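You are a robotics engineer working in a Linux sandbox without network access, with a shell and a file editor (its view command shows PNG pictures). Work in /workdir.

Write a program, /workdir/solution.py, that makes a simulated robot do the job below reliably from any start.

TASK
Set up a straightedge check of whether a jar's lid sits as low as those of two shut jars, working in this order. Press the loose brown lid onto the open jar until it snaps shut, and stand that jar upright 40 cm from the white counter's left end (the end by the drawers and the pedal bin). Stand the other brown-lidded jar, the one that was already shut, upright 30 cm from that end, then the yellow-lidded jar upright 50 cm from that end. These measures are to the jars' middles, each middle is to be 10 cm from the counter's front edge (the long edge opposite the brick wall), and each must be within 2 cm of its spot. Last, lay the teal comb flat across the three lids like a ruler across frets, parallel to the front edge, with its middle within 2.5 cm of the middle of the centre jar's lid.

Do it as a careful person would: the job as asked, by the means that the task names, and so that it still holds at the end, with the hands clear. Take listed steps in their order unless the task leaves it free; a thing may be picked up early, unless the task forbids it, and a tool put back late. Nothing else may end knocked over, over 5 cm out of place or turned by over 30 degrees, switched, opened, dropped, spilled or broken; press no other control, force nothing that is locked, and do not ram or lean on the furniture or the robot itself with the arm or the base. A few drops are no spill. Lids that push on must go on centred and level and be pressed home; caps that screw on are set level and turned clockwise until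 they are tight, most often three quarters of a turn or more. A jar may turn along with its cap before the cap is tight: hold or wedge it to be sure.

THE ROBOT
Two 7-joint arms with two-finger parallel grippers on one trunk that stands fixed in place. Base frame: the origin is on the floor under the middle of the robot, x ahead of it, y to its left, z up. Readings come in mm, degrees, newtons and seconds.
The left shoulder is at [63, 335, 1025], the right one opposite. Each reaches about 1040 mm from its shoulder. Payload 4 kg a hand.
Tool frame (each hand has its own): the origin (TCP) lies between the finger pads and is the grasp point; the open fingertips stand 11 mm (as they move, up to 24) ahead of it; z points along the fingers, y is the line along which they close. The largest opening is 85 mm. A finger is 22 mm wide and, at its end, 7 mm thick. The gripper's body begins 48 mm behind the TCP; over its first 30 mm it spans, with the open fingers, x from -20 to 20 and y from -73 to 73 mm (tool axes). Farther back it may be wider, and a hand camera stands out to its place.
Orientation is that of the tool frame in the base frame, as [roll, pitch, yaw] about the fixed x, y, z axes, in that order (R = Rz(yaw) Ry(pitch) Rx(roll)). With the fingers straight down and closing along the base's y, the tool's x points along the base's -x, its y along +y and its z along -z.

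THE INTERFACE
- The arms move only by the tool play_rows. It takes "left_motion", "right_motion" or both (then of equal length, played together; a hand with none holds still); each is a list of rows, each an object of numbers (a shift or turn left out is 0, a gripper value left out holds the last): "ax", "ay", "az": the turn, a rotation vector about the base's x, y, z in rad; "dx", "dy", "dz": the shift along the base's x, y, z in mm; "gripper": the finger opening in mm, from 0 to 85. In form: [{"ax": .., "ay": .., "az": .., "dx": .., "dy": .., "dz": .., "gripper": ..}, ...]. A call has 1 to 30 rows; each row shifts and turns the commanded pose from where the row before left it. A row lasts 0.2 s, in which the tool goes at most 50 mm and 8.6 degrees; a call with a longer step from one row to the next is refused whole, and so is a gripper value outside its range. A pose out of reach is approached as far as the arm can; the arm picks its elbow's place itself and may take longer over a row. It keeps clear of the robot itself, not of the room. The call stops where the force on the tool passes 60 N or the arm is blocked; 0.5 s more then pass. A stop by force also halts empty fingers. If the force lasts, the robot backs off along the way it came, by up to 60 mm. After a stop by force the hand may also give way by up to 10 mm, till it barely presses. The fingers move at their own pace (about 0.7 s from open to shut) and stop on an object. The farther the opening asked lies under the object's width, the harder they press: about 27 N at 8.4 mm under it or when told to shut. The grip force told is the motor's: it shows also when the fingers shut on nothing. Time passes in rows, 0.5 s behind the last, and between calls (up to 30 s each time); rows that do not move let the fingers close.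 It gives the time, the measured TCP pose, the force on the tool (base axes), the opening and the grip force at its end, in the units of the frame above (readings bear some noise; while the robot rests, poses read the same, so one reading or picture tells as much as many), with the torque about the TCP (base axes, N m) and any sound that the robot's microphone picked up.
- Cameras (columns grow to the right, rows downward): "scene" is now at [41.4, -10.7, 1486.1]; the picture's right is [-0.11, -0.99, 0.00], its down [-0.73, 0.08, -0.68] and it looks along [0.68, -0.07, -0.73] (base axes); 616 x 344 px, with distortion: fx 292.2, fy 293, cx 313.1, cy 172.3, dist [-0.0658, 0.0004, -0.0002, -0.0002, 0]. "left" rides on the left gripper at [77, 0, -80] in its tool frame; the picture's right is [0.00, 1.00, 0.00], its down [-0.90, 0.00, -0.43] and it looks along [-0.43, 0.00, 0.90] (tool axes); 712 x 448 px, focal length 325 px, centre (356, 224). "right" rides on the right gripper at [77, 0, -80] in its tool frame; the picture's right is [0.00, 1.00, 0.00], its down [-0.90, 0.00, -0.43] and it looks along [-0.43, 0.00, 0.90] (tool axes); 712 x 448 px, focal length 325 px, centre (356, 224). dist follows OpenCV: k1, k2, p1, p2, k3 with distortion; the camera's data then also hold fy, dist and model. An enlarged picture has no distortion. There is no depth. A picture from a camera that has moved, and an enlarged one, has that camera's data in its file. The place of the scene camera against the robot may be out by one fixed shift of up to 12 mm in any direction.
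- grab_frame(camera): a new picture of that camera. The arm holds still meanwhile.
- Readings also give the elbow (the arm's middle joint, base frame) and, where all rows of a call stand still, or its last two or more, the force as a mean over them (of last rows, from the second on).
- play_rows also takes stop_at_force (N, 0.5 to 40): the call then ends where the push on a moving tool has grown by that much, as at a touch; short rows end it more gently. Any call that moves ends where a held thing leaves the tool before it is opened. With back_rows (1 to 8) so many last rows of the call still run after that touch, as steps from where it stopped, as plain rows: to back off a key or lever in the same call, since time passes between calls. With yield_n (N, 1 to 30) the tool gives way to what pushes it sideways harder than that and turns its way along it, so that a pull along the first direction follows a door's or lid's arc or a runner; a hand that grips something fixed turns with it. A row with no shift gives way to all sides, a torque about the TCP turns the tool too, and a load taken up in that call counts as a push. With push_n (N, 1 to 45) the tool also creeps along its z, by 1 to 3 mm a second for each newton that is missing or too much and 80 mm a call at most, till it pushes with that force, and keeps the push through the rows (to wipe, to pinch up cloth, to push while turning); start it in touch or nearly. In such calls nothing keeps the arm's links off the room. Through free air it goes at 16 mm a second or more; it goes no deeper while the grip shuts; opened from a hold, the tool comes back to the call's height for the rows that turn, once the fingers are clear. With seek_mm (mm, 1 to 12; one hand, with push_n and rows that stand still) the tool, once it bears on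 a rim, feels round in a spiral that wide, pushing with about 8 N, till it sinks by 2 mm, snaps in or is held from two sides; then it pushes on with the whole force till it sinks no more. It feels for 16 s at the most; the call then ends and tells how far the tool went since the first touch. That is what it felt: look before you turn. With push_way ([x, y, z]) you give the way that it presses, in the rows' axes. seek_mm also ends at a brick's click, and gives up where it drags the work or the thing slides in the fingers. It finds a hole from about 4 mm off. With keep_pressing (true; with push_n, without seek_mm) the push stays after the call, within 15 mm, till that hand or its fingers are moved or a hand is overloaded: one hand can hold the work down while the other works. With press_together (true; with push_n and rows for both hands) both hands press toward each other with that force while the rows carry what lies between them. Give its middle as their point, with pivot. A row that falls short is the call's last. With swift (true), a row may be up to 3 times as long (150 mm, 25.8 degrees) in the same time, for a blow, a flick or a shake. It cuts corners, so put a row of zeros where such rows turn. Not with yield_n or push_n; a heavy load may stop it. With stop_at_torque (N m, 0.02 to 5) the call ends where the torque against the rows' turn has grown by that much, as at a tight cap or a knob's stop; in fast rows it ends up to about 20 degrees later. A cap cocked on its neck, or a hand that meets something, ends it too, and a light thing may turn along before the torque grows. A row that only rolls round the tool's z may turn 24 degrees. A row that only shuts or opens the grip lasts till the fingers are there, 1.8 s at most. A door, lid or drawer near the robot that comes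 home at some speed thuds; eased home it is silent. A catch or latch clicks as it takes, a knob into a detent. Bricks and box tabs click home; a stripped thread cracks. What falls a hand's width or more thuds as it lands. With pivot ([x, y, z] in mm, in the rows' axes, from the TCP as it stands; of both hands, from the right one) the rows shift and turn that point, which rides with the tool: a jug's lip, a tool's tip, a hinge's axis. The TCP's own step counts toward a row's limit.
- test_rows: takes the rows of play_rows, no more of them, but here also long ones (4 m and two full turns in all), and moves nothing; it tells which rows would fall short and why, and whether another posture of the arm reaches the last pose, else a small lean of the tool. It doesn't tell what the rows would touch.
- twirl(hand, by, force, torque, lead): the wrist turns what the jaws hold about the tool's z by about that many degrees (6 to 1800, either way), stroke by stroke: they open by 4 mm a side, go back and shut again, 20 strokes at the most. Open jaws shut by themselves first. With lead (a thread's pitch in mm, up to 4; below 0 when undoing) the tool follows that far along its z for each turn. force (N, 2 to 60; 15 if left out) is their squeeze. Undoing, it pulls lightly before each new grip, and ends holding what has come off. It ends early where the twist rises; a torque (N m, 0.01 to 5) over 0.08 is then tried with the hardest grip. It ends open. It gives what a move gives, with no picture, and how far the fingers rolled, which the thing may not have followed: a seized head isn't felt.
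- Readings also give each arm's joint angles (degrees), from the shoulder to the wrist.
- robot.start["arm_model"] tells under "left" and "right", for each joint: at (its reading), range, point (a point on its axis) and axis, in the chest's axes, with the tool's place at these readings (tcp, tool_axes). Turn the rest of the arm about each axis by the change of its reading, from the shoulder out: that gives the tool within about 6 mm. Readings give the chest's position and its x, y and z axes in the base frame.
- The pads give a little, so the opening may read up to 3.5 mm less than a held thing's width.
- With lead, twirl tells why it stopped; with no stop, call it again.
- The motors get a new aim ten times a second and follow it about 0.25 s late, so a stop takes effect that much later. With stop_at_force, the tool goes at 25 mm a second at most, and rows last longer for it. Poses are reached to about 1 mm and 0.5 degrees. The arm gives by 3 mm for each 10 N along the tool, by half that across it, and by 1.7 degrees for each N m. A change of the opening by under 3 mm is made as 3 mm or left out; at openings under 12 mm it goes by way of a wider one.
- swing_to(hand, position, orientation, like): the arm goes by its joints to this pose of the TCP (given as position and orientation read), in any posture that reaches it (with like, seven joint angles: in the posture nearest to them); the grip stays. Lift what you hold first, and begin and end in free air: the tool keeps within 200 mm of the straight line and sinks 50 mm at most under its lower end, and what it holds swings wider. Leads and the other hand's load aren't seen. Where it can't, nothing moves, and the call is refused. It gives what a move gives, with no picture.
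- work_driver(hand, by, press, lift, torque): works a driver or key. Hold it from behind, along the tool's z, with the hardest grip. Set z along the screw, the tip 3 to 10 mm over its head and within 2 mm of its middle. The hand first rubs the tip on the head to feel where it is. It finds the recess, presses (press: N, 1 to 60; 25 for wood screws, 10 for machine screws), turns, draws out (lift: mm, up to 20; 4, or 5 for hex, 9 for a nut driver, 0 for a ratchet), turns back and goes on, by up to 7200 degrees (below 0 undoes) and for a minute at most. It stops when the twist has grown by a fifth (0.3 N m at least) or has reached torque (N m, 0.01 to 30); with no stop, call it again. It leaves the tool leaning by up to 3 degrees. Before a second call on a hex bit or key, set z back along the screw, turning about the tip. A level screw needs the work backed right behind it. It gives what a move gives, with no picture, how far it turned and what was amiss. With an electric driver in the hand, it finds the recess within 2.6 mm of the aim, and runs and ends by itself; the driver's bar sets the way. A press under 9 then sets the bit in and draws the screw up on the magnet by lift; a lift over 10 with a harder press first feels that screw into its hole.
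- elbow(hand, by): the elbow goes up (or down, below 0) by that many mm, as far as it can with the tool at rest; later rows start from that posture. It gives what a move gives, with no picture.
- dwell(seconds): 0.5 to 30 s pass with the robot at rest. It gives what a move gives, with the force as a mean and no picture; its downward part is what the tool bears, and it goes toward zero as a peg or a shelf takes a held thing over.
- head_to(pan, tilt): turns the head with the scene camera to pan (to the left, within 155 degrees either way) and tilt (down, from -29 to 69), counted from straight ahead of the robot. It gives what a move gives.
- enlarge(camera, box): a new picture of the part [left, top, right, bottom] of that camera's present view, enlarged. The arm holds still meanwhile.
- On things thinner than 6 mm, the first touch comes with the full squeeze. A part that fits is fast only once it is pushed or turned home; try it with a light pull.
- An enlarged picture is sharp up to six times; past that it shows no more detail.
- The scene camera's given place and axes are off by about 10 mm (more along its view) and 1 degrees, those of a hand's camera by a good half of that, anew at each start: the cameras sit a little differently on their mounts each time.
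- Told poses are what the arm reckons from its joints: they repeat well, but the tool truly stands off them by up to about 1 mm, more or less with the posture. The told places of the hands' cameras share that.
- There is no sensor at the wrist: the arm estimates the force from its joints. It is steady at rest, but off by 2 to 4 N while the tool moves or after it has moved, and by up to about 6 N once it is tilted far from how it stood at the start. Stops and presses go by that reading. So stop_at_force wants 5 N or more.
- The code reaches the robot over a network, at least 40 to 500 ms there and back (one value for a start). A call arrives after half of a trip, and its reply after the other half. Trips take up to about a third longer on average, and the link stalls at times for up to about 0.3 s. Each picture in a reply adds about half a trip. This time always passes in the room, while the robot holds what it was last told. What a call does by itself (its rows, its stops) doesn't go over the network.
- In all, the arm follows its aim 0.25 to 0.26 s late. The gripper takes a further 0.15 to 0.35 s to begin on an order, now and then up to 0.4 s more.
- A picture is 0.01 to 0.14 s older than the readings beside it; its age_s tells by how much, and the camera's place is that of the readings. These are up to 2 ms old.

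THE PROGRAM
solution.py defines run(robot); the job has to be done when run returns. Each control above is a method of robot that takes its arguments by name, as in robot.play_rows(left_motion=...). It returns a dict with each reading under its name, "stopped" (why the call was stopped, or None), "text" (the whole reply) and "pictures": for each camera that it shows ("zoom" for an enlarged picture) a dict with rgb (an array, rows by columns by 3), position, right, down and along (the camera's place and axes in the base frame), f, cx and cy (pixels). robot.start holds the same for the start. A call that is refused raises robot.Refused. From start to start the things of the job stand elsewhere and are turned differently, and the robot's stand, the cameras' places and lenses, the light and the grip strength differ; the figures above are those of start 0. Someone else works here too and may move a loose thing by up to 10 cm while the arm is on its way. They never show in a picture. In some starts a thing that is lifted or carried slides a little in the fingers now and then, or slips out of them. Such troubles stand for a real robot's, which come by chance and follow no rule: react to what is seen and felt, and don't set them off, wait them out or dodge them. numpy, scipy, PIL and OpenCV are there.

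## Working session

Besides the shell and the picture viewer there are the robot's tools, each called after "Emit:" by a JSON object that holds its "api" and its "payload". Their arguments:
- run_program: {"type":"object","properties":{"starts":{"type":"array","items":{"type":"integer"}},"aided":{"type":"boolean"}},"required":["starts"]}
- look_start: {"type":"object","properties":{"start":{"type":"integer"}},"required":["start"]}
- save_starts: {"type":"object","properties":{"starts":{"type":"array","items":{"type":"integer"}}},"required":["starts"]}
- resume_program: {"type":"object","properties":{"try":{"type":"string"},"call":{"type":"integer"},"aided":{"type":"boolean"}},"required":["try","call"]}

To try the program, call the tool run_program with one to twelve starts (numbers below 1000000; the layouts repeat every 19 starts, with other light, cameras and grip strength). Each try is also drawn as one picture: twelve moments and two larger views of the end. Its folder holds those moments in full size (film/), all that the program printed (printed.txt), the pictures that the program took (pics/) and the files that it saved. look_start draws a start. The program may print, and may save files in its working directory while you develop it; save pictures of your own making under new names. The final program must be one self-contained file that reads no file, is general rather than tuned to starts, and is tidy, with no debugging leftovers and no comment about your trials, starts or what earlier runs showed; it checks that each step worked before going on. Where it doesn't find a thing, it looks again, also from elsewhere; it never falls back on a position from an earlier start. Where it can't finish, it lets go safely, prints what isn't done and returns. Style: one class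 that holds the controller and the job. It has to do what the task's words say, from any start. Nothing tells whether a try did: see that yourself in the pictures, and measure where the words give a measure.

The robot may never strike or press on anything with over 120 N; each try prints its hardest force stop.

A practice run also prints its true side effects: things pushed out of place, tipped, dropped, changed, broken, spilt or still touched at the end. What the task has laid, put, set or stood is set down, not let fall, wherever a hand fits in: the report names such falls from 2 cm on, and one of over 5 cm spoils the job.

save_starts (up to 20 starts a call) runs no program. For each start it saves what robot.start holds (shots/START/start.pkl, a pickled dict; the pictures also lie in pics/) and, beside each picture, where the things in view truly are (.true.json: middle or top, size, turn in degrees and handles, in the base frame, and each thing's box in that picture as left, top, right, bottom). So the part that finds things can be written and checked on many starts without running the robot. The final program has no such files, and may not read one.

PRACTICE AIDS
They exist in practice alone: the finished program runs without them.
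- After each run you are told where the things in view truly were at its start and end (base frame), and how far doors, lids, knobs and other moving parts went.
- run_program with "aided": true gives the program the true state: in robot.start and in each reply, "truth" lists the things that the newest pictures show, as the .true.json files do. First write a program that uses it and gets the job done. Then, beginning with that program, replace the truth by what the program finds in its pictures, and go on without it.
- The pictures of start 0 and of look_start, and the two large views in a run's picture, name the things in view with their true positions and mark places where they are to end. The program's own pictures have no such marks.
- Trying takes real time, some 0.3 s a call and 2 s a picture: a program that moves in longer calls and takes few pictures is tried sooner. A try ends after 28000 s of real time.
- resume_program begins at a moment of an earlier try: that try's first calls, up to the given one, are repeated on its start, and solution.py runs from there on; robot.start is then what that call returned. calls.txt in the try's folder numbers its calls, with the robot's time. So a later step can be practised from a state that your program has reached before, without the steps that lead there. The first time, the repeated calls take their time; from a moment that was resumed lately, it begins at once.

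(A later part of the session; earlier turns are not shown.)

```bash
            self.hand, planned = plan.hand, {other: t.top for other, t in self.things.items()}
            self.travel(at_height(plan.pick, self.safe_height()), opening=self.opening_for(thing))
            if name not in self.look():
                self.find(name)
                continue
            if any(np.linalg.norm(t.top - planned.get(other, t.top)) > 6 for other, t in self.things.items()):
                self.find(name)
                if name != "lid" and name != "comb" and self.blocker(name):
                    return None
                continue
            if self.lower_around(name, plan) and self.grip(name):
                self.move(shifted(self.aim[self.hand], LIFT * UP), speed=50)
                if self.check_held() is not None:
                    return plan
            self.release()
            self.find(name)
        return None

    def lower_around(self, name, plan):
        """Brings the open fingers down round a thing and checks that it is still between them."""
        thing = self.things[name]
        heading = plan.pick[3] + (wrap(thing.yaw - plan.pick[3], 180) if thing.kind == "comb" else 0)
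        pose = self.grip_pose(name, thing.top, thing.normal, heading, plan.lean, plan.along)
        expected, flat = thing.top, name in THICKNESS
        growth = (tip_depth(self.width(thing)) - tip_depth(self.opening_for(thing))) * -axes_of(pose)[2, 2]
        lying = flat and thing.top[2] < self.counter + THICKNESS[name] + 2
        self.move(at_height(pose, self.safe_height()))
        touched = self.move(shifted(pose, (-growth - 5 if lying else -2 if flat else 0) * UP), speed=25, guard=6)
        if touched:
            pose = shifted(self.aim[self.hand], (growth + (0.7 if name == "lid" else -0.9)) * UP)
            if pose[2] - self.grip_pose(name, expected, thing.normal, heading, plan.lean)[2] > (3.0 if flat else 0):
                self.mark_obstacle(pose, self.opening_for(thing))
                return False
        view = self.picture(self.hand)
        there = self.sightings(view, thing.kind, expected, 60, [expected[2]])
        if not any(self.between_fingers(found, expected) for found in there):
            return False
        if touched:
            self.move(pose, speed=30)
        return True

    def between_fingers(self, found, expected):
        off = (found.top - expected) @ axes_of(self.aim[self.hand])
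        return abs(off[1]) < 5.5 and abs(off[0]) < (15 if found.kind == "comb" else 6) or not found.exact and (
            abs(off[1]) < 5.5 and found.kind == "comb")

    def grip(self, name):
        thing = self.things[name]
        self.play([{"gripper": self.width(thing) - 12}])
        self.held = thing
        self.note_hold()
        return self.holding()

    def holding(self):
        return (self.held is not None and self.reading[self.hand + "_grasp_force"] > 5
                and abs(self.reading[self.hand + "_grip_width"] - self.width(self.held)) < 6)

    def note_hold(self):
        """Records how the held thing sits in the hand."""
        pose = self.measured(self.hand)
        direction = tipping(self.held.normal) @ way(self.held.yaw)
        self.held.hold = np.array([self.held.top - pose[:3], self.held.normal, direction]) @ axes_of(pose)

    def follow_hand(self):
        pose = self.measured(self.hand)
        offset, self.held.normal, direction = self.held.hold @ axes_of(pose).T
        self.held.top, self.held.yaw = pose[:3] + offset, np.degrees(np.arctan2(direction[1], direction[0]))

    def check_held(self):
        """Measures anew how the thing sits in the hand. Gives the view, or None if the thing is lost."""
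        if not self.holding():
            return None
        thing, view = self.held, self.picture(self.hand)
        for found in self.sightings(view, thing.kind, thing.top, 50, [thing.top[2], thing.top[2] - 12]):
            if found.exact and np.linalg.norm(found.top - thing.top) < 30:
                thing.top, thing.yaw = found.top, found.yaw
                if abs(slant(found.normal) - slant(thing.normal)) > 3:
                    thing.normal = found.normal
                self.note_hold()
                break
        return view

    def placing_pose(self, top, heading):
        """The pose that has the held thing level at this point: near this heading, the comb along the edge."""
        pose = self.measured(self.hand)
        offset, normal, direction = self.held.hold
        axes = axes_of(pose)
        axes = tipping(axes @ normal).T @ axes
        turn = heading - pose_of(pose[:3], axes, pose[3])[3]
        if self.held.kind == "comb":
            direction = axes @ direction
            turn += wrap(self.yaw - turn - np.degrees(np.arctan2(direction[1], direction[0])), 180)
        axes = Rotation.from_euler("z", turn, degrees=True).as_matrix() @ axes
        return pose_of(top - axes @ offset, axes, heading)

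    def carry(self, plan):
        """Carries the held thing along its route, checking the hold on the way. False if it is lost."""
        self.move(shifted(self.aim[self.hand], max(plan.route[0][2] - self.held.top[2], 0) * UP), speed=80)
        for point, heading in zip(plan.route[1:], plan.headings[1:]):
            if not self.holding() or self.move(self.placing_pose(point, heading), speed=110):
                return False
            if self.check_held() is None or self.held.top[2] < point[2] - 10:
                return False
        self.move(self.placing_pose(plan.route[-1], plan.heading), speed=50)
        self.move(self.placing_pose(plan.goal + 9 * UP, plan.heading), speed=25, guard=6)
        return self.holding()

    def set_down(self):
        """Lowers the held thing till it bears, and lets go."""
        if self.holding():
            pose = self.aim[self.hand]
            near = max(pose[2] - 30, self.counter + 5)
            if not self.move(at_height(pose, near), speed=10, guard=6):
                self.move(at_height(pose, self.counter + 5), speed=25, guard=6)
        self.let_go()

    def let_go(self):
        thing, self.held = self.held, None
        self.play([{"gripper": self.opening_for(thing)}])

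    def release(self):
        """Ends any hold safely and raises the hand clear of the things."""
        if self.held is not None:
            self.set_down()
        self.rise()

    def drag_free(self, name):
        """Slides a flat thing that the fingers don't fit round into the open, by a press on its top."""
        thing = self.things[name]
        if name not in THICKNESS:
            raise RuntimeError(f"no hand can get round the {name}")
        others = [t for other, t in self.things.items() if other != name]
        outline = footprint(thing) * [1, 1, 0] + self.counter * UP

        def freedom(shift):
            gaps = [min(gap_to(t, outline + part * shift).min() for t in others) for part in (0, 0.2, 0.6, 1)]
            blocked = min(gaps) < min(gaps[0], 2) - 0.5 or self.edge_gap(outline + shift).min() < 10
            return min(gaps[-1], 60) + min(self.room_at(outline + shift).min(), 25) - 0.2 * apart(shift, UP) - (
                1000 * blocked)

        shift = max((length * way(a) for length in (30, 50, 70) for a in range(0, 360, 15)), key=freedom)
        self.hand, pose = self.poke_pose(thing, thing.top + 8 * unit(shift))
        self.travel(at_height(pose, self.safe_height()), opening=0)
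        if self.move(shifted(pose, -6 * UP), speed=20, guard=6):
            pressing = shifted(self.aim[self.hand], -2.5 * UP)
            self.move(pressing, speed=20)
            self.move(shifted(pressing, shift), speed=30)
        self.rise()
        self.find(name)

    # ------------------------------------------------------------ planning

    @staticmethod
    def width(thing):
        return COMB_WIDTH if thing.kind == "comb" else 2 * LID_RADIUS

    def opening_for(self, thing):
        return min(self.width(thing) + 13, WIDE_OPEN)

    def safe_height(self):
        return self.counter + SHUT_HEIGHT + 52

    def grip_pose(self, name, top, normal, heading, lean, along=0):
        """The pose that grips a jar by its lid, or a flat thing with the fingertips at its underside."""
        axes = tipping(normal) @ axes_of((0, 0, 0, heading, lean, 0))
        if name not in THICKNESS:
            return pose_of(top - 3 * normal, axes, heading)
        bearing_length = min(2 * PAD_HALF_WIDTH, THICKNESS[name] / max(np.tan(np.radians(lean)), 1e-3))
        low_corner = (top - THICKNESS[name] * normal
                      + (along - bearing_length / 2) * tipping(normal) @ way(heading))
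        return pose_of(low_corner - axes @ [-PAD_HALF_WIDTH, 0, tip_depth(self.width(self.things[name]))],
                       axes, heading)

    def pose_cost(self, hand, pose, opening, others):
        """How awkward a pose is; infinite if it is out of reach or the hand would hit something."""
        span = max(stretch(hand, pose), stretch(hand, at_height(pose, self.safe_height())))
        if span > ARM_SPAN:
            return np.inf
        points = pose[:3] + hand_points(opening) @ axes_of(pose).T
        gap = min(gap_to(thing, points).min() for thing in others)
        low = points[points[:, 2] < self.counter + 22]
        room = self.room_at(low).min() if len(low) else np.inf
        return (np.inf if gap < 1 else 3 * max(0, 14 - gap) + 3 * max(0, 10 - room) + 0.2 * max(0, span - 690)
                + 0.04 * abs(pose[3] - bearing(hand, pose)))

    def plan(self, name, goal):
        """The hand, the lean and the headings for taking a thing to a goal; None if none will do."""
        thing, opening = self.things[name], self.opening_for(self.things[name])
        others = [t for other, t in self.things.items() if other != name]
        aside = [t for t in others if apart(t.top, goal) > 10 and name != "comb"] or [
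            SimpleNamespace(kind="open", top=np.zeros(3), normal=UP)]
        if thing.top[2] > self.counter + 15 and name in THICKNESS:
            others = [t for t in others if apart(footprint(thing), t.top).min() > LID_RADIUS] or aside
        route = self.route(name, goal)
        step, alongs = (180, (0, -25, 25)) if name == "comb" else (15, (0,))
        options = []
        for hand, lean in product(SHOULDER, range(0, 56, 4)):
            picks, puts = [], []
            for turn in range(-180, 181, step):
                heading = (wrap(thing.yaw, 180) if name == "comb" else self.yaw) + turn
                for along in alongs:
                    pose = self.grip_pose(name, thing.top, thing.normal, heading, lean, along)
                    picks.append((self.pose_cost(hand, pose, opening, others) + 0.4 * abs(along), pose, along))
                pose = self.grip_pose(name, goal, UP, self.yaw + turn, lean)
                puts.append((self.pose_cost(hand, pose, opening, aside), pose[3]))
            options += [(a + b + 0.7 * lean + 0.15 * abs(heading - pose[3]) + 4 * (hand != self.hand),
                         hand, lean, pose, along, heading)
                        for (a, pose, along), (b, heading) in product(picks, puts) if a + b < np.inf]
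        for _, hand, lean, pose, along, heading in sorted(options, key=lambda option: option[0]):
            headings = np.linspace(pose[3], heading, len(route))
            if all(stretch(hand, self.grip_pose(name, point, UP, h, lean, along)) <= ARM_SPAN
                   for point, h in zip(route, headings)):
                return SimpleNamespace(hand=hand, lean=lean, pick=pose, along=along, heading=heading,
                                       route=route, headings=headings, goal=goal)
        return None

    def route(self, name, goal):
        """Waypoints for a thing's top. A jar goes low and round the others where there is a way."""
        thing = self.things[name]
        above = self.counter + SHUT_HEIGHT + 13 + THICKNESS.get(name, SHUT_HEIGHT)
        best = (np.inf, [at_height(thing.top, above), at_height(goal, above)])
        if name in THICKNESS:
            return best[1]
        start, end = (at_height(point, self.counter + SHUT_HEIGHT + LIFT) for point in (thing.top, goal))
        tall = np.array([t.top for other, t in self.things.items() if other != name and other not in THICKNESS])
        side = np.cross(UP, end - start) / max(apart(start, end), 1)
        for offset, first, second in product(range(-160, 161, 10), (0, 0.15, 0.3, 0.5), (0.55, 0.7, 0.85, 1)):
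            corners = [start, *(start + part * (end - start) + offset * side for part in (first, second)), end]
            points = np.vstack([np.linspace(a, b, 15) for a, b in zip(corners, corners[1:])])
            gap = apart(points[:, None], tall).min(axis=1) - 2 * LID_RADIUS - 8
            inside = self.edge_gap(points)
            if gap.min() < min(gap[0], gap[-1], 4) - 1 or inside.min() < min(inside[0], inside[-1], 45) - 1:
                continue
            cost = (apart(points[1:], points[:-1]).sum() + 8 * max(0, 16 - gap.min())
                    + 2 * max(0, JAR_RADIUS + 5 - self.room_at(points).min()))
            if cost < best[0] - 0.1:
                best = (cost, corners if offset else [start, end])
        return best[1]

    def poke_pose(self, thing, point):
        """The hand and the pose that put the shut fingertips on a point of a thing's top."""
        others = [t for t in self.things.values() if t is not thing and apart(t.top, thing.top) > 10]
        options = []
        for hand, lean, turn in product(SHOULDER, range(0, 46, 5), range(-180, 181, 15)):
            pose = np.array([0, 0, 0, self.yaw + turn, lean, 0])
            pose[:3] = point - axes_of(pose) @ [-PAD_HALF_WIDTH * (lean > 0), 0, tip_depth(0)]
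            options.append((self.pose_cost(hand, pose, 0, others) + lean + 4 * (hand != self.hand), hand, pose))
        cost, hand, pose = min(options, key=lambda option: option[0])
        if cost == np.inf:
            raise RuntimeError("no hand can get at a thing that has to be moved")
        return hand, pose

    def free_place(self, name):
        """The nearest place for a thing's top that is clear of the other things and of the jars' spots."""
        thing = self.things[name]
        others = [t for other, t in self.things.items() if other != name]
        others += [SimpleNamespace(kind="open", top=self.spot(jar), normal=UP) for jar in SPOTS]

        def cost(place):
            outline = footprint(thing, place, self.yaw)
            gap = min(gap_to(other, outline).min() for other in others)
            return (apart(place, thing.top) + 20 * max(0, 48 - gap) + 20 * max(0, 18 - self.room_at(outline).min())
                    + 50 * max(0, 20 - self.edge_gap(outline).min()))

        place = min((self.on_counter(s, d) for s in range(80, 661, 15) for d in range(60, 271, 10)), key=cost)
        return place + THICKNESS.get(name, SHUT_HEIGHT) * UP

    def on_counter(self, from_end, from_front):
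        return at_height(self.corner + from_end * way(self.yaw) + from_front * way(self.yaw + 90), self.counter)

    def spot(self, name):
        return self.on_counter(*SPOTS[name]) + SHUT_HEIGHT * UP

    def edge_gap(self, points):
        """How far inside the front edge and the left end the points are."""
        return np.minimum((points - self.corner) @ way(self.yaw), (points - self.corner) @ way(self.yaw + 90))

    def room_at(self, points):
        """The distance from each point to the nearest clutter on the counter."""
        return map_coordinates(self.room, ((points - self.map[0, 0])[:, :2] / 4.0).T, order=1, mode="nearest")

    def mark_obstacle(self, pose, opening):
        for side in (-1, 1):
            self.clutter |= apart(self.map, pose[:3] + axes_of(pose) @ finger_points(opening, side)[1]) < 6
        self.room = 4.0 * distance_transform_edt(~self.clutter)

    # ------------------------------------------------------------ looking

    def survey(self):
        """Finds the counter's edges, calibrates both hand cameras and finds the things."""
        for self.hand in ("right", "left"):
            self.move(shifted(self.aim[self.hand], max(PARKED[self.hand][2] - self.aim[self.hand][2], 0) * UP))
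            self.move(PARKED[self.hand], opening=WIDE_OPEN)
        for pan, tilt in ((0, 56), (-20, 50), (20, 62)):
            self.robot.head_to(pan=pan, tilt=tilt)
            found = fit_corner(*counter_edges(self.picture("scene"), (550, 0), 520, self.counter),
                               np.arange(-90, 90, 0.5))
            if found:
                break
        else:
            raise RuntimeError("the counter's corner is not in view")
        self.corner, self.yaw = found
        head_jars = self.head_sightings("open")
        views = self.calibrate("right", [(560, 150), (380, 150)]) + self.calibrate("left", [(330, 150), (170, 150)])
        self.measure_counter(views)
        self.identify(views)
        for jar in head_jars:
            if apart(jar.top, self.things["centre jar"].top) < 60:
                self.head_offset = (self.things["centre jar"].top - jar.top) * [1, 1, 0]

    def calibrate(self, hand, stations):
        """Looks over the counter, then at one lid from several sides, to learn how the camera truly sits."""
        self.hand = hand
        overviews, views = [self.view_from_above(self.on_counter(*station)) for station in stations], []
        for _ in range(3):
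            lids = [lid for view in overviews[-len(stations):] for lid in find_lids(
                view, *sight_area(view, self.counter), (self.counter + LID_HEIGHT, self.counter + SHUT_HEIGHT))]
            if lids:
                target = min((lid.top for lid in lids), key=lambda top: apart(top, SHOULDER[hand]))
                for turn, lean, aside in ((80, 0, 0), (25, 40, 60), (-25, 10, -60), (-80, 0, 0)):
                    heading = bearing(hand, target) + turn
                    self.travel(self.viewing_pose(hand, target + aside * way(heading + 90), 170, heading, lean))
                    views.append(self.picture(hand))
                fit = fit_mount(overviews + views, self.counter)
                if fit:
                    self.mount[hand], self.counter = fit
                    for view in overviews:
                        remount(view, self.mount[hand])
                    return overviews
            overviews += [self.view_from_above(self.on_counter(s, 200)) for s in (200, 550)]
        raise RuntimeError(f"the {hand} camera shows no lid to be calibrated on")

    def measure_counter(self, views):
        for station in ((120, 120), (450, 120), None):
            edges = [counter_edges(view, *sight_area(view, self.counter), self.counter) for view in views]
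            edges = [(points[keep], normals[keep]) for view, (points, normals) in zip(views, edges)
                     for keep in [np.sum((points - view.origin) * normals, axis=1) > -10]]
            found = fit_corner(*(np.vstack(column) for column in zip(*edges)),
                               self.yaw + np.arange(-5, 5, 0.25), self.corner)
            if found:
                self.corner, self.yaw = found
                return
            if station:
                views.append(self.view_from_above(self.on_counter(*station)))
        raise RuntimeError("the counter's edges can't be made out")

    def identify(self, views):
        """Names the things: the newest good sighting of each counts."""
        more = [("left", 200, 150), ("right", 560, 150), ("left", 400, 220), ("right", 680, 200), ("left", 100, 250)]
        while True:
            for view in views:
                for found in sorted(self.all_sightings(view), key=lambda f: f.exact):
                    low = found.top[2] < self.counter + 30
                    name = {"open": "centre jar", "yellow": "yellow jar", "comb": "comb",
                            "brown": "lid" if low else "brown jar"}[found.kind]
                    if found.exact or name not in self.things:
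                        self.things[name] = found
            if len(self.things) == 5:
                break
            if not more:
                missing = {"lid", "comb", *SPOTS} - set(self.things)
                self.things = {}
                raise RuntimeError("not found: " + ", ".join(sorted(missing)))
            self.hand, *station = more.pop(0)
            views.append(self.view_from_above(self.on_counter(*station)))
        for view in views:
            self.map_clutter(view)

    def find(self, name):
        """Looks for a thing from above its last place, then from elsewhere, till it is seen."""
        last, kind = self.things[name].top, self.things[name].kind
        places = [last, None, *(self.on_counter(s, d) for s, d in ((200, 150), (420, 180), (620, 160), (350, 330)))]
        for number, place in enumerate(places):
            if place is None:
                self.travel(PARKED[self.hand])
                hints = sorted(self.head_sightings(kind), key=lambda hint: apart(hint.top, last))
                known = [t.top for other, t in self.things.items() if other != name and t.kind == kind]
                place = next((hint.top for hint in hints if all(apart(hint.top, top) > 40 for top in known)),
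                             last + 60 * way(self.yaw + 90))
            if number or apart(place, SHOULDER[self.hand]) > 800:
                self.hand = min(SHOULDER, key=lambda hand: apart(place, SHOULDER[hand]))
            view = self.view_from_above(place, 270 if number == 0 else 320)
            seen = self.update(view)
            self.map_clutter(view)
            if name in seen:
                return self.notice_loose_lid()
        raise RuntimeError(f"the {name} is not to be found lying or standing the right way up")

    def notice_loose_lid(self):
        """If the centre jar's lid turns out to lie on the counter, the jar counts as open again."""
        if "lid" not in self.things and self.things["centre jar"].top[2] < self.counter + 25:
            self.things["lid"], self.snapped = self.things["centre jar"], False
            self.things["centre jar"] = SimpleNamespace(kind="open", top=self.open_place, normal=UP, yaw=0.0)
            self.find("centre jar")

    def look(self):
        return self.update(self.picture(self.hand))

    def update(self, view):
        """Matches what a view shows to the known things and gives the names of those seen."""
        sightings, seen = self.all_sightings(view), set()
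        for kind in {found.kind for found in sightings}:
            found = sorted((f for f in sightings if f.kind == kind), key=lambda f: not f.exact)[:3]
            names = [name for name, thing in self.things.items() if thing.kind == kind]

            def place(sighting, name):
                keep_height = not sighting.exact and kind != "comb"
                return at_level(view, sighting.top, self.things[name].top[2]) if keep_height else sighting.top

            def cost(sighting, name):
                return np.sqrt(np.linalg.norm(place(sighting, name) - self.things[name].top) if name else 500)

            best = min(permutations(names + [None] * len(found), len(found)),
                       key=lambda order: sum(map(cost, found, order)))
            for sighting, name in zip(found, best):
                if name:
                    thing = self.things[name]
                    if sighting.exact or kind != "comb" and apart(place(sighting, name), thing.top) > 4:
                        thing.top, thing.normal, thing.yaw = place(sighting, name), sighting.normal, sighting.yaw
                    if sighting.exact or kind != "comb":
                        seen.add(name)
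        return seen

    def all_sightings(self, view):
        """Everything of the job that a hand camera's view shows on the counter."""
        area, top = sight_area(view, self.counter), self.counter + SHUT_HEIGHT
        found = find_lids(view, *area, (self.counter + LID_HEIGHT, self.counter + 32, top))
        for lid in found:
            for z in (self.counter + LID_HEIGHT, top):
                slack = 1 + 1e-4 * np.sum((lid.top - view.origin) ** 2)
                if abs(lid.top[2] - z) < slack and slant(lid.normal) < 6:
                    lid.top, lid.normal = at_level(view, lid.top, z), UP
        found += find_comb(view, *area, (self.counter + COMB_HEIGHT, top + COMB_HEIGHT))
        if "centre jar" not in self.things or self.things["centre jar"].kind == "open":
            found += find_open_jar(view, *area, self.counter)
        return [f for f in found if self.edge_gap(f.top) > 0 and f.top[2] > self.counter - 15]

    def sightings(self, view, kind, middle, half, heights):
        if kind == "comb":
            return find_comb(view, middle, 2 * half, heights)
        if kind == "open":
            return find_open_jar(view, middle, half, self.counter)
        return [lid for lid in find_lids(view, middle, half, heights) if lid.kind == kind]

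    def head_sightings(self, kind):
        """Rough places of things of one kind, from the head camera."""
        middle = self.on_counter(380, 150)
        heights = [self.counter + COMB_HEIGHT] if kind == "comb" else [self.counter + 30]
        view = self.picture("scene")
        found = self.sightings(view, kind, middle, 350, heights)
        for sighting in found:
            z = self.counter + RIM_HEIGHT if kind == "open" else heights[0]
            sighting.top = at_level(view, sighting.top, z) + self.head_offset
        return [sighting for sighting in found if self.edge_gap(sighting.top) > 0]

    def map_clutter(self, view):
        """Notes where the counter is not bare, leaving out the things of the job."""
        grid = self.map + (self.counter + 3) * UP
        smooth = np.log(cv2.GaussianBlur(view.light, (0, 0), 1.0))
        rough = np.hypot(*np.gradient(smooth)) > 0.03
        shown = (sample(view, view.seen, grid) > 0.99) & (apart(grid, view.origin) < view.origin[2] - self.counter)
        for thing in self.things.values():
            for z in np.linspace(self.counter, thing.top[2], 4):
                shown &= gap_to(thing, at_level(view, grid, z) - 30 * UP) > 16
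        bare = sample(view, cv2.blur((view.plain & ~rough).astype(np.float32), (5, 5)), grid) > 0.6
        self.clutter[shown] = ~bare[shown]
        self.clutter &= self.edge_gap(grid) > 12
        self.room = 4.0 * distance_transform_edt(~self.clutter)

    def viewing_pose(self, hand, target, distance, heading, lean):
        """A pose that has the camera facing a point, or as near to that as the arm reaches."""
        pose = np.array([0, 0, 0, heading, lean, 0.0])
        axes = axes_of(pose)
        pose[:3] = target - axes @ (CAMERA_PLACE + distance * CAMERA_WAY)
        return self.within_reach(hand, at_height(pose, max(pose[2], self.safe_height())))

    @staticmethod
    def within_reach(hand, pose):
        inward = unit((SHOULDER[hand] - pose[:3]) * [1, 1, 0])
        for shift in sorted(range(-150, 400, 10), key=abs):
            if stretch(hand, shifted(pose, shift * inward)) <= ARM_SPAN - 15:
                return shifted(pose, shift * inward)
        raise RuntimeError("a place to look from is out of reach")

    def view_from_above(self, point, height=310):
        target = at_height(point, self.counter)
        self.travel(self.viewing_pose(self.hand, target, height, bearing(self.hand, target), 22), opening=WIDE_OPEN)
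        return self.picture(self.hand)

    def picture(self, camera):
        view = make_view(self.robot.grab_frame(camera=camera)["pictures"][camera])
        if camera in SHOULDER:
            remount(view, self.mount[camera])
            pose, fingers = self.measured(camera), np.zeros(view.seen.shape, np.uint8)
            for side in (-1, 1):
                points = pose[:3] + finger_points(self.reading[camera + "_grip_width"], side) @ axes_of(pose).T
                cv2.fillConvexPoly(fingers, cv2.convexHull(project(view, points).astype(np.int32)), 1)
            margin = 9 if self.mount[camera].any() else 45
            view.seen &= cv2.dilate(fingers, np.ones((margin, margin))) == 0
        return view

    # ------------------------------------------------------------ moving

    def measured(self, hand, near_heading=None):
        axes = Rotation.from_euler("xyz", self.reading[hand + "_orientation"], degrees=True).as_matrix()
        return pose_of(self.reading[hand + "_position"], axes,
                       self.aim[hand][3] if near_heading is None else near_heading)

    def play(self, rows, **options):
        self.reading = self.robot.play_rows(**{self.hand + "_motion": rows}, **options)
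        self.snapped |= "snap" in self.reading.get("heard", "")
        if self.holding():
            self.follow_hand()
        return self.reading["stopped"]

    def move(self, pose, speed=220, opening=None, guard=None):
        """Moves the working hand straight to a pose at so many mm a second. Gives why it stopped short, or None."""
        start, pose = self.aim[self.hand], np.array(pose, float)
        turn = np.abs(pose[3:] - start[3:]).sum()
        count = int(max(1, np.ceil(np.linalg.norm(pose[:3] - start[:3]) / (0.2 * speed)), np.ceil(turn / 8)))
        poses, rows = np.linspace(start, pose, count + 1), []
        for before, after in zip(poses, poses[1:]):
            rotation = Rotation.from_matrix(axes_of(after) @ axes_of(before).T).as_rotvec()
            rows.append(dict(zip(("dx", "dy", "dz", "ax", "ay", "az"), map(float, [*(after - before)[:3], *rotation]))))
        if opening is not None:
            rows[0]["gripper"] = float(opening)
        was_holding = self.holding()
        for first in range(0, count, 30):
            stop = self.play(rows[first:first + 30], **({"stop_at_force": guard} if guard else {}))
            self.aim[self.hand] = poses[min(first + 30, count)]
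            if stop:
                reached = poses[np.argmin(np.linalg.norm(poses[:, :3] - self.measured(self.hand)[:3], axis=1))]
                now = self.measured(self.hand, reached[3])
                self.aim[self.hand] = now if turn > 1 else np.r_[now[:3], pose[3:]]
                if was_holding and not self.holding():
                    self.follow_hand()
                return stop
        return None

    def rise(self):
        pose = self.aim[self.hand]
        if pose[2] < self.safe_height() - 1:
            self.move(at_height(pose, self.safe_height()), speed=120)

    def travel(self, pose, opening=None):
        """Takes the working hand to a pose over the things, with the other hand out of the way."""
        working = self.hand
        for self.hand in SHOULDER:
            if self.hand != working and apart(self.aim[self.hand], PARKED[self.hand]) > 20:
                self.rise()
                self.move(PARKED[self.hand])
        self.hand = working
        self.rise()
        self.move(pose, opening=opening)

    def withdraw(self):
        """Sets down whatever is held and takes the hands clear."""
        self.release()
        self.travel(PARKED[self.hand])


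def run(robot):
    StraightedgeCheck(robot).run()
E
python3 - <<'E'
s=open('/workdir/parts/a_head.py').read()
s=s.replace("COMB_LENGTH, COMB_WIDTH, COMB_HEIGHT = 175.0, 40.0, 4.0\n","COMB_LENGTH, COMB_WIDTH, COMB_HEIGHT = 175.0, 40.0, 4.0\nTHICKNESS = {\"lid\": LID_HEIGHT, \"comb\": COMB_HEIGHT}\nLIFT = 18.0\n")
open('/workdir/parts/a_head.py','w').write(s)
E
cat > parts/z_dev.py <<'E'


# ---- development only: log beliefs against the truth
import pickle, traceback
class Dev(StraightedgeCheck):
    def __init__(s, robot):
        super().__init__(robot); s.truth=None; s.saved=[]
    def tru(s, thing):
        T=s.truth or []
        nm={'open':'body butter jar','comb':'comb'}.get(thing.kind,'lid')
        T=[t for t in T if t['name']==nm]
        if not T: return ''
        t=min(T,key=lambda t:apart(t['centre'],thing.top))
        e=thing.top-np.r_[t['centre'][:2],t['foot_top_z'][1]]
        return 'err(%.1f %.1f %.1f'%tuple(e)+(' yaw %.1f'%wrap(thing.yaw-t['yaw'],180) if nm=='comb' else '')+(' truetilt %s'%t['tilt'] if t['tilt'] else '')+')'
    def desc(s,n,t): return f"{n} {np.round(t.top,1)} sl {slant(t.normal):.1f} {s.tru(t)}"
    def play(s, rows, **o):
        r=super().play(rows,**o); h=s.hand; l=s.reading
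        print(f"   t={l['t']} {h[0]} {np.round(s.measured(h),1).tolist()} Fz={l[h+'_ft_force'][2]} w={l[h+'_grip_width']} g={l[h+'_grasp_force']} {o or ''} {(r or '')[:90]} {l.get('heard','')}", [x for x in l['text'].split('\n') if 'short' in x and not r] or '')
        return r
    def picture(s, camera):
        grab=s.robot.grab_frame; got={}
        class P:
            def __getattr__(_,k): return getattr(real,k)
            def grab_frame(_,**k):
                r=grab(**k); got.update(r); return r
        real=s.robot; s.robot=P()
        try: v=super().picture(camera)
        finally: s.robot=real
        s.truth=got.get('truth')
        s.saved.append(dict(camera=camera,pic=got['pictures'][camera],truth=s.truth,mount=s.mount.get(camera),reading={k:v for k,v in s.reading.items() if k not in('pictures','truth')},held=s.held and s.held.kind,who=[f.name for f in traceback.extract_stack()[-4:-1]]))
        print('   PIC',len(s.saved)-1,camera,s.saved[-1]['who'])
        return v
    def update(s,view):
        r=super().update(view); print('  seen:',' | '.join(s.desc(n,s.things[n]) for n in r)); return r
    def check_held(s):
        b=s.held.top.copy() if s.held is not None else 0
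        r=super().check_held()
        print('  held:', s.desc('',s.held)+f' change {np.round(s.held.top-b,1)}' if r is not None else 'LOST'); return r
    def calibrate(s,hand,st):
        r=super().calibrate(hand,st); m=s.mount[hand]; print('MOUNT',hand,np.round(m[:3],1),np.round(np.degrees(m[3:]),2),'counter %.1f'%s.counter); return r
    def survey(s):
        super().survey()
        T=[t for t in s.robot.start.get('truth',[]) if t['name'].startswith('counter')]
        print('CORNER',np.round(s.corner[:2],1),'%.2f'%s.yaw, 'err %s'%np.round((s.corner-(np.array(T[0]['top'])-410*way(-45)-130*way(45)))[:2],1) if T else '','head',np.round(s.head_offset))
        for n,t in s.things.items(): print('THING',s.desc(n,t))
    def plan(s,name,goal):
        p=super().plan(name,goal); print('  plan',name,p and (p.hand,p.lean,round(p.pick[3]),round(p.heading),p.along,np.round(p.route).tolist())); return p
    def sight_jar(s,plan):
        r=super().sight_jar(plan); print('  jar',r,s.desc('',s.things['centre jar'])); return r
    def run(s):
        try: super().run()
        except Exception: traceback.print_exc(); print(traceback.format_exc())
        pickle.dump(dict(saved=s.saved,clutter=s.clutter,counter=s.counter,corner=s.corner,yaw=s.yaw,mount=s.mount),open('log.pkl','wb'))
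        print(' '*3000)
def run(robot):
    Dev(robot).run()
E
cat > build.sh <<'E'
#!/bin/bash
cd /workdir
cat parts/a_head.py parts/b_vision.py parts/c_job.py > solution.py
for p in "$@"; do cat parts/$p.py >> solution.py; done
python3 -c "import ast;ast.parse(open('solution.py').read())"
E
chmod +x build.sh; ./build.sh z_dev; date
```

```text
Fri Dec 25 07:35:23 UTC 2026
```

Emit:
{"api": "run_program", "payload": {"starts": [0], "aided": true}}

```text
start 0: the program ran to its end; ended at 709 s after 534 calls; force stops 0; side effects: none; picture: runs/006_start0/film.png
truly, at the start (base frame, mm): body butter jar middle [446.0, 96.0, 925.0], turned 80.0 degrees; counter front strip top [594.0, -56.0, 900.0], turned -45.0 degrees; body butter jar middle [665.0, -226.0, 925.0], turned -45.0 degrees; clay mask jar middle [750.0, -127.0, 925.0], turned -45.0 degrees; comb middle [636.0, 29.0, 902.0], turned -45.0 degrees; lid middle [368.0, 156.0, 905.0], turned -45.0 degrees; kitchen scale tare button middle [526.0, 243.0, 919.0], slid to -0.0 (shut 0.0, open 2.0); lid middle [665.0, -226.0, 948.0], turned -45.0 degrees; kitchen scale middle [548.0, 343.0, 909.0], turned -45.0 degrees; lid middle [750.0, -127.0, 948.0], turned -45.0 degrees
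truly, at the end (base frame, mm): body butter jar middle [564.0, -73.0, 925.0], turned 79.0 degrees; body butter jar middle [495.0, -2.0, 925.0], turned -45.0 degrees; clay mask jar middle [634.0, -142.0, 925.0], turned -45.0 degrees; comb middle [565.0, -78.0, 955.0], turned -45.0 degrees; lid middle [564.0, -73.0, 948.0], turned -43.0 degrees; kitchen scale middle [548.0, 343.0, 909.0], turned -45.0 degrees; kitchen scale tare button middle [526.0, 243.0, 919.0], slid to -0.0 (shut 0.0, open 2.0); spray bottle trigger middle [673.0, 541.0, 1125.0], turned to -0.0 degrees (shut 0.0, open 20.0)
truly, parts that move: kitchen scale tare button slides from 0 (shut) to 2 (open) mm: -0 at the start, -0 to -0 on the way, -0 at the end; spray bottle trigger turns from 0 (shut) to 20 (open) degrees: -0 at the start, -0 to -0 on the way, -0 at the end; outlet switch turns from -12 (shut) to 12 (open) degrees: -12 at the start, -12 to -12 on the way, -12 at the end; second drawer slides from 0 (shut) to 485 (open) mm: 0 at the start, 0 to 0 on the way, 0 at the end
```

```bash
cd /workdir; grep -v -E "^   (t=|PIC)" runs/006_start0/printed.txt | cut -c1-210 | head -42
```

```text
MOUNT right [-3.7  2.5 -5.3] [-0.21 -0.09 -0.27] counter 897.9
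MOUNT left [ 2.4 -4.5  4.5] [-0.06  0.27  0.5 ] counter 899.2
CORNER [211.3 139.9] -44.83 err [-0.9 -2.1] head [30. 10. -0.]
THING brown jar [ 665.3 -224.   952.2] sl 0.0 err(-84.7 -97.0 -0.8)
THING yellow jar [ 749.4 -125.7  952.2] sl 0.0 err(-0.6 1.3 -0.8)
THING comb [639.5  30.2 901. ] sl 10.4 err(3.5 1.2 -3.0 yaw 0.9)
THING lid [368.7 155.7 908.7] sl 0.0 err(0.7 -0.3 -0.3)
THING centre jar [447.2  95.5 948.2] sl 0.0 err(1.2 -0.5 -0.8)
Shutting the open jar.
  plan lid ('left', 8, -30, -30, 0, [[369.0, 156.0, 975.0], [447.0, 95.0, 975.0]])
  seen: centre jar [447.3  94.8 948.2] sl 0.0 err(1.3 -1.2 -0.8) | lid [368.5 155.8 908.7] sl 0.0 err(0.5 -0.2 -0.3)
  held:  [368.3 157.7 925.9] sl 0.1 err(-0.7 -0.3 -1.1) change [-0.4  1.4 -0.5]
  held:  [394.7 125.7 969.1] sl 0.1 err(-0.3 0.7 -1.9) change [ 0.4  0.3 -0.1]
  jar True  [446.5  95.3 948.2] sl 0.0 err(0.5 -0.7 -0.8)
  held:  [446.4  95.1 970.2] sl 0.0 err(0.4 0.1 -1.8) change [ 0.  -0.2 -0.2]
  seen: lid [444.8  99.4 952.2] sl 0.0 err(0.8 0.4 -0.8)
  seen: centre jar [444.9  99.4 952.2] sl 0.0 err(0.9 0.4 -0.8)
Standing the centre jar.
  plan centre jar ('left', 4, -30, -30, 0, [[445.0, 99.0, 970.0], [565.0, -71.0, 970.0]])
  seen: centre jar [444.5  99.1 952.2] sl 0.0 err(0.5 0.1 -0.8)
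  held:  [443.6  99.4 969.4] sl 0.1 err(-0.4 0.4 -1.6) change [-0.5  0.5 -0.7]
  held:  [564.9 -72.  969.8] sl 0.1 err(-0.1 0.0 -1.2) change [-0.  -0.3  1.1]
  seen: comb [636.5  30.3 903.2] sl 0.0 err(0.5 1.3 -0.8 yaw 0.8) | centre jar [566.1 -70.9 952.2] sl 0.0 err(0.1 0.1 -0.8)
Standing the brown jar.
  plan brown jar ('right', 0, 0, 0, 0, [[665.0, -224.0, 970.0], [659.0, -52.0, 970.0], [600.0, 27.0, 970.0], [495.0, -1.0, 970.0]])
  seen: comb [655.6 -21.1 956.2] sl 0.0 err(19.6 -50.1 52.2 yaw 0.1) | yellow jar [ 750.8 -129.2  952.2] sl 0.0 err(0.8 -2.2 -0.8) | brown jar [ 665.6 -226.   948.5] sl 0.1 err(0.6 0.0 -4.5)
  seen: comb [635.9  35.5 897.8] sl 5.5 err(-0.1 6.5 -6.2 yaw 2.9) | yellow jar [ 750.2 -127.5  952.2] sl 0.0 err(0.2 -0.5 -0.8) | brown jar [ 666.1 -225.4  952.2] sl 0.0 err(1.1 0.6 -0.8) | centre jar [566.1 -
  plan brown jar ('right', 0, 0, 0, 0, [[666.0, -225.0, 970.0], [660.0, -52.0, 970.0], [600.0, 26.0, 970.0], [495.0, -1.0, 970.0]])
  seen: comb [654.8 -19.9 956.2] sl 0.0 err(18.8 -48.9 52.2 yaw 0.0) | yellow jar [ 750.5 -128.2  952.2] sl 0.0 err(0.5 -1.2 -0.8) | brown jar [ 667.1 -225.5  952.2] sl 0.0 err(2.1 0.5 -0.8)
  seen: comb [635.5  35.7 897.5] sl 5.5 err(-0.5 6.7 -6.5 yaw 2.9) | yellow jar [ 750.1 -127.4  952.2] sl 0.0 err(0.1 -0.4 -0.8) | brown jar [ 666.2 -225.3  952.2] sl 0.0 err(1.2 0.7 -0.8) | centre jar [570.5 -
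  plan brown jar ('right', 0, 15, 15, 0, [[666.0, -225.0, 970.0], [668.0, -46.0, 970.0], [608.0, 32.0, 970.0], [495.0, -1.0, 970.0]])
  seen: yellow jar [ 743.1 -130.3  952.2] sl 0.0 err(-6.9 -3.3 -0.8) | brown jar [ 667.1 -225.2  952.2] sl 0.0 err(2.1 0.8 -0.8) | centre jar [569.4 -72.3 952.2] sl 0.0 err(3.4 -1.3 -0.8)
  seen: comb [635.7  35.4 897.7] sl 5.6 err(-0.3 6.4 -6.3 yaw 3.0) | yellow jar [ 750.2 -127.5  952.2] sl 0.0 err(0.2 -0.5 -0.8) | brown jar [ 666.3 -225.4  952.2] sl 0.0 err(1.3 0.6 -0.8) | centre jar [569.4 -
  plan brown jar ('right', 0, 15, 15, 0, [[666.0, -225.0, 970.0], [660.0, -52.0, 970.0], [600.0, 26.0, 970.0], [495.0, -1.0, 970.0]])
  seen: yellow jar [ 744.4 -131.7  952.2] sl 0.0 err(-5.6 -4.7 -0.8) | brown jar [ 667.2 -225.5  952.2] sl 0.0 err(2.2 0.5 -0.8) | centre jar [569.7 -73.2 952.2] sl 0.0 err(3.7 -2.2 -0.8)
  seen: comb [635.6  36.5 896.8] sl 5.6 err(-0.4 7.5 -7.2 yaw 3.1) | yellow jar [ 750.2 -127.2  952.2] sl 0.0 err(0.2 -0.2 -0.8) | brown jar [ 666.3 -225.3  952.2] sl 0.0 err(1.3 0.7 -0.8) | centre jar [569.7 -
  plan brown jar ('right', 0, 15, 15, 0, [[666.0, -225.0, 970.0], [660.0, -52.0, 970.0], [600.0, 26.0, 970.0], [495.0, -1.0, 970.0]])
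  seen: yellow jar [ 743.1 -130.8  952.2] sl 0.0 err(-6.9 -3.8 -0.8) | brown jar [ 667.1 -225.5  952.2] sl 0.0 err(2.1 0.5 -0.8) | centre jar [569.4 -73.  952.2] sl 0.0 err(3.4 -2.0 -0.8)
  seen: comb [637.5  29.3 903.2] sl 0.0 err(1.5 0.3 -0.8 yaw -0.2) | yellow jar [ 750.2 -127.7  952.2] sl 0.0 err(0.2 -0.7 -0.8) | brown jar [ 666.3 -225.6  952.2] sl 0.0 err(1.3 0.4 -0.8) | centre jar [569.4 -
  plan brown jar ('right', 0, 15, 15, 0, [[666.0, -226.0, 970.0], [660.0, -52.0, 970.0], [600.0, 26.0, 970.0], [495.0, -1.0, 970.0]])
  seen: yellow jar [ 744.1 -129.8  952.2] sl 0.0 err(-5.9 -2.8 -0.8) | brown jar [ 667.2 -225.3  952.2] sl 0.0 err(2.2 0.7 -0.8) | centre jar [569.6 -72.8 952.2] sl 0.0 err(3.6 -1.8 -0.8)
  seen: comb [635.9  36.1 896.5] sl 5.6 err(-0.1 7.1 -7.5 yaw 3.1) | yellow jar [ 750.3 -127.8  952.2] sl 0.0 err(0.3 -0.8 -0.8) | brown jar [ 666.4 -225.6  952.2] sl 0.0 err(1.4 0.4 -0.8) | centre jar [569.6 -
```

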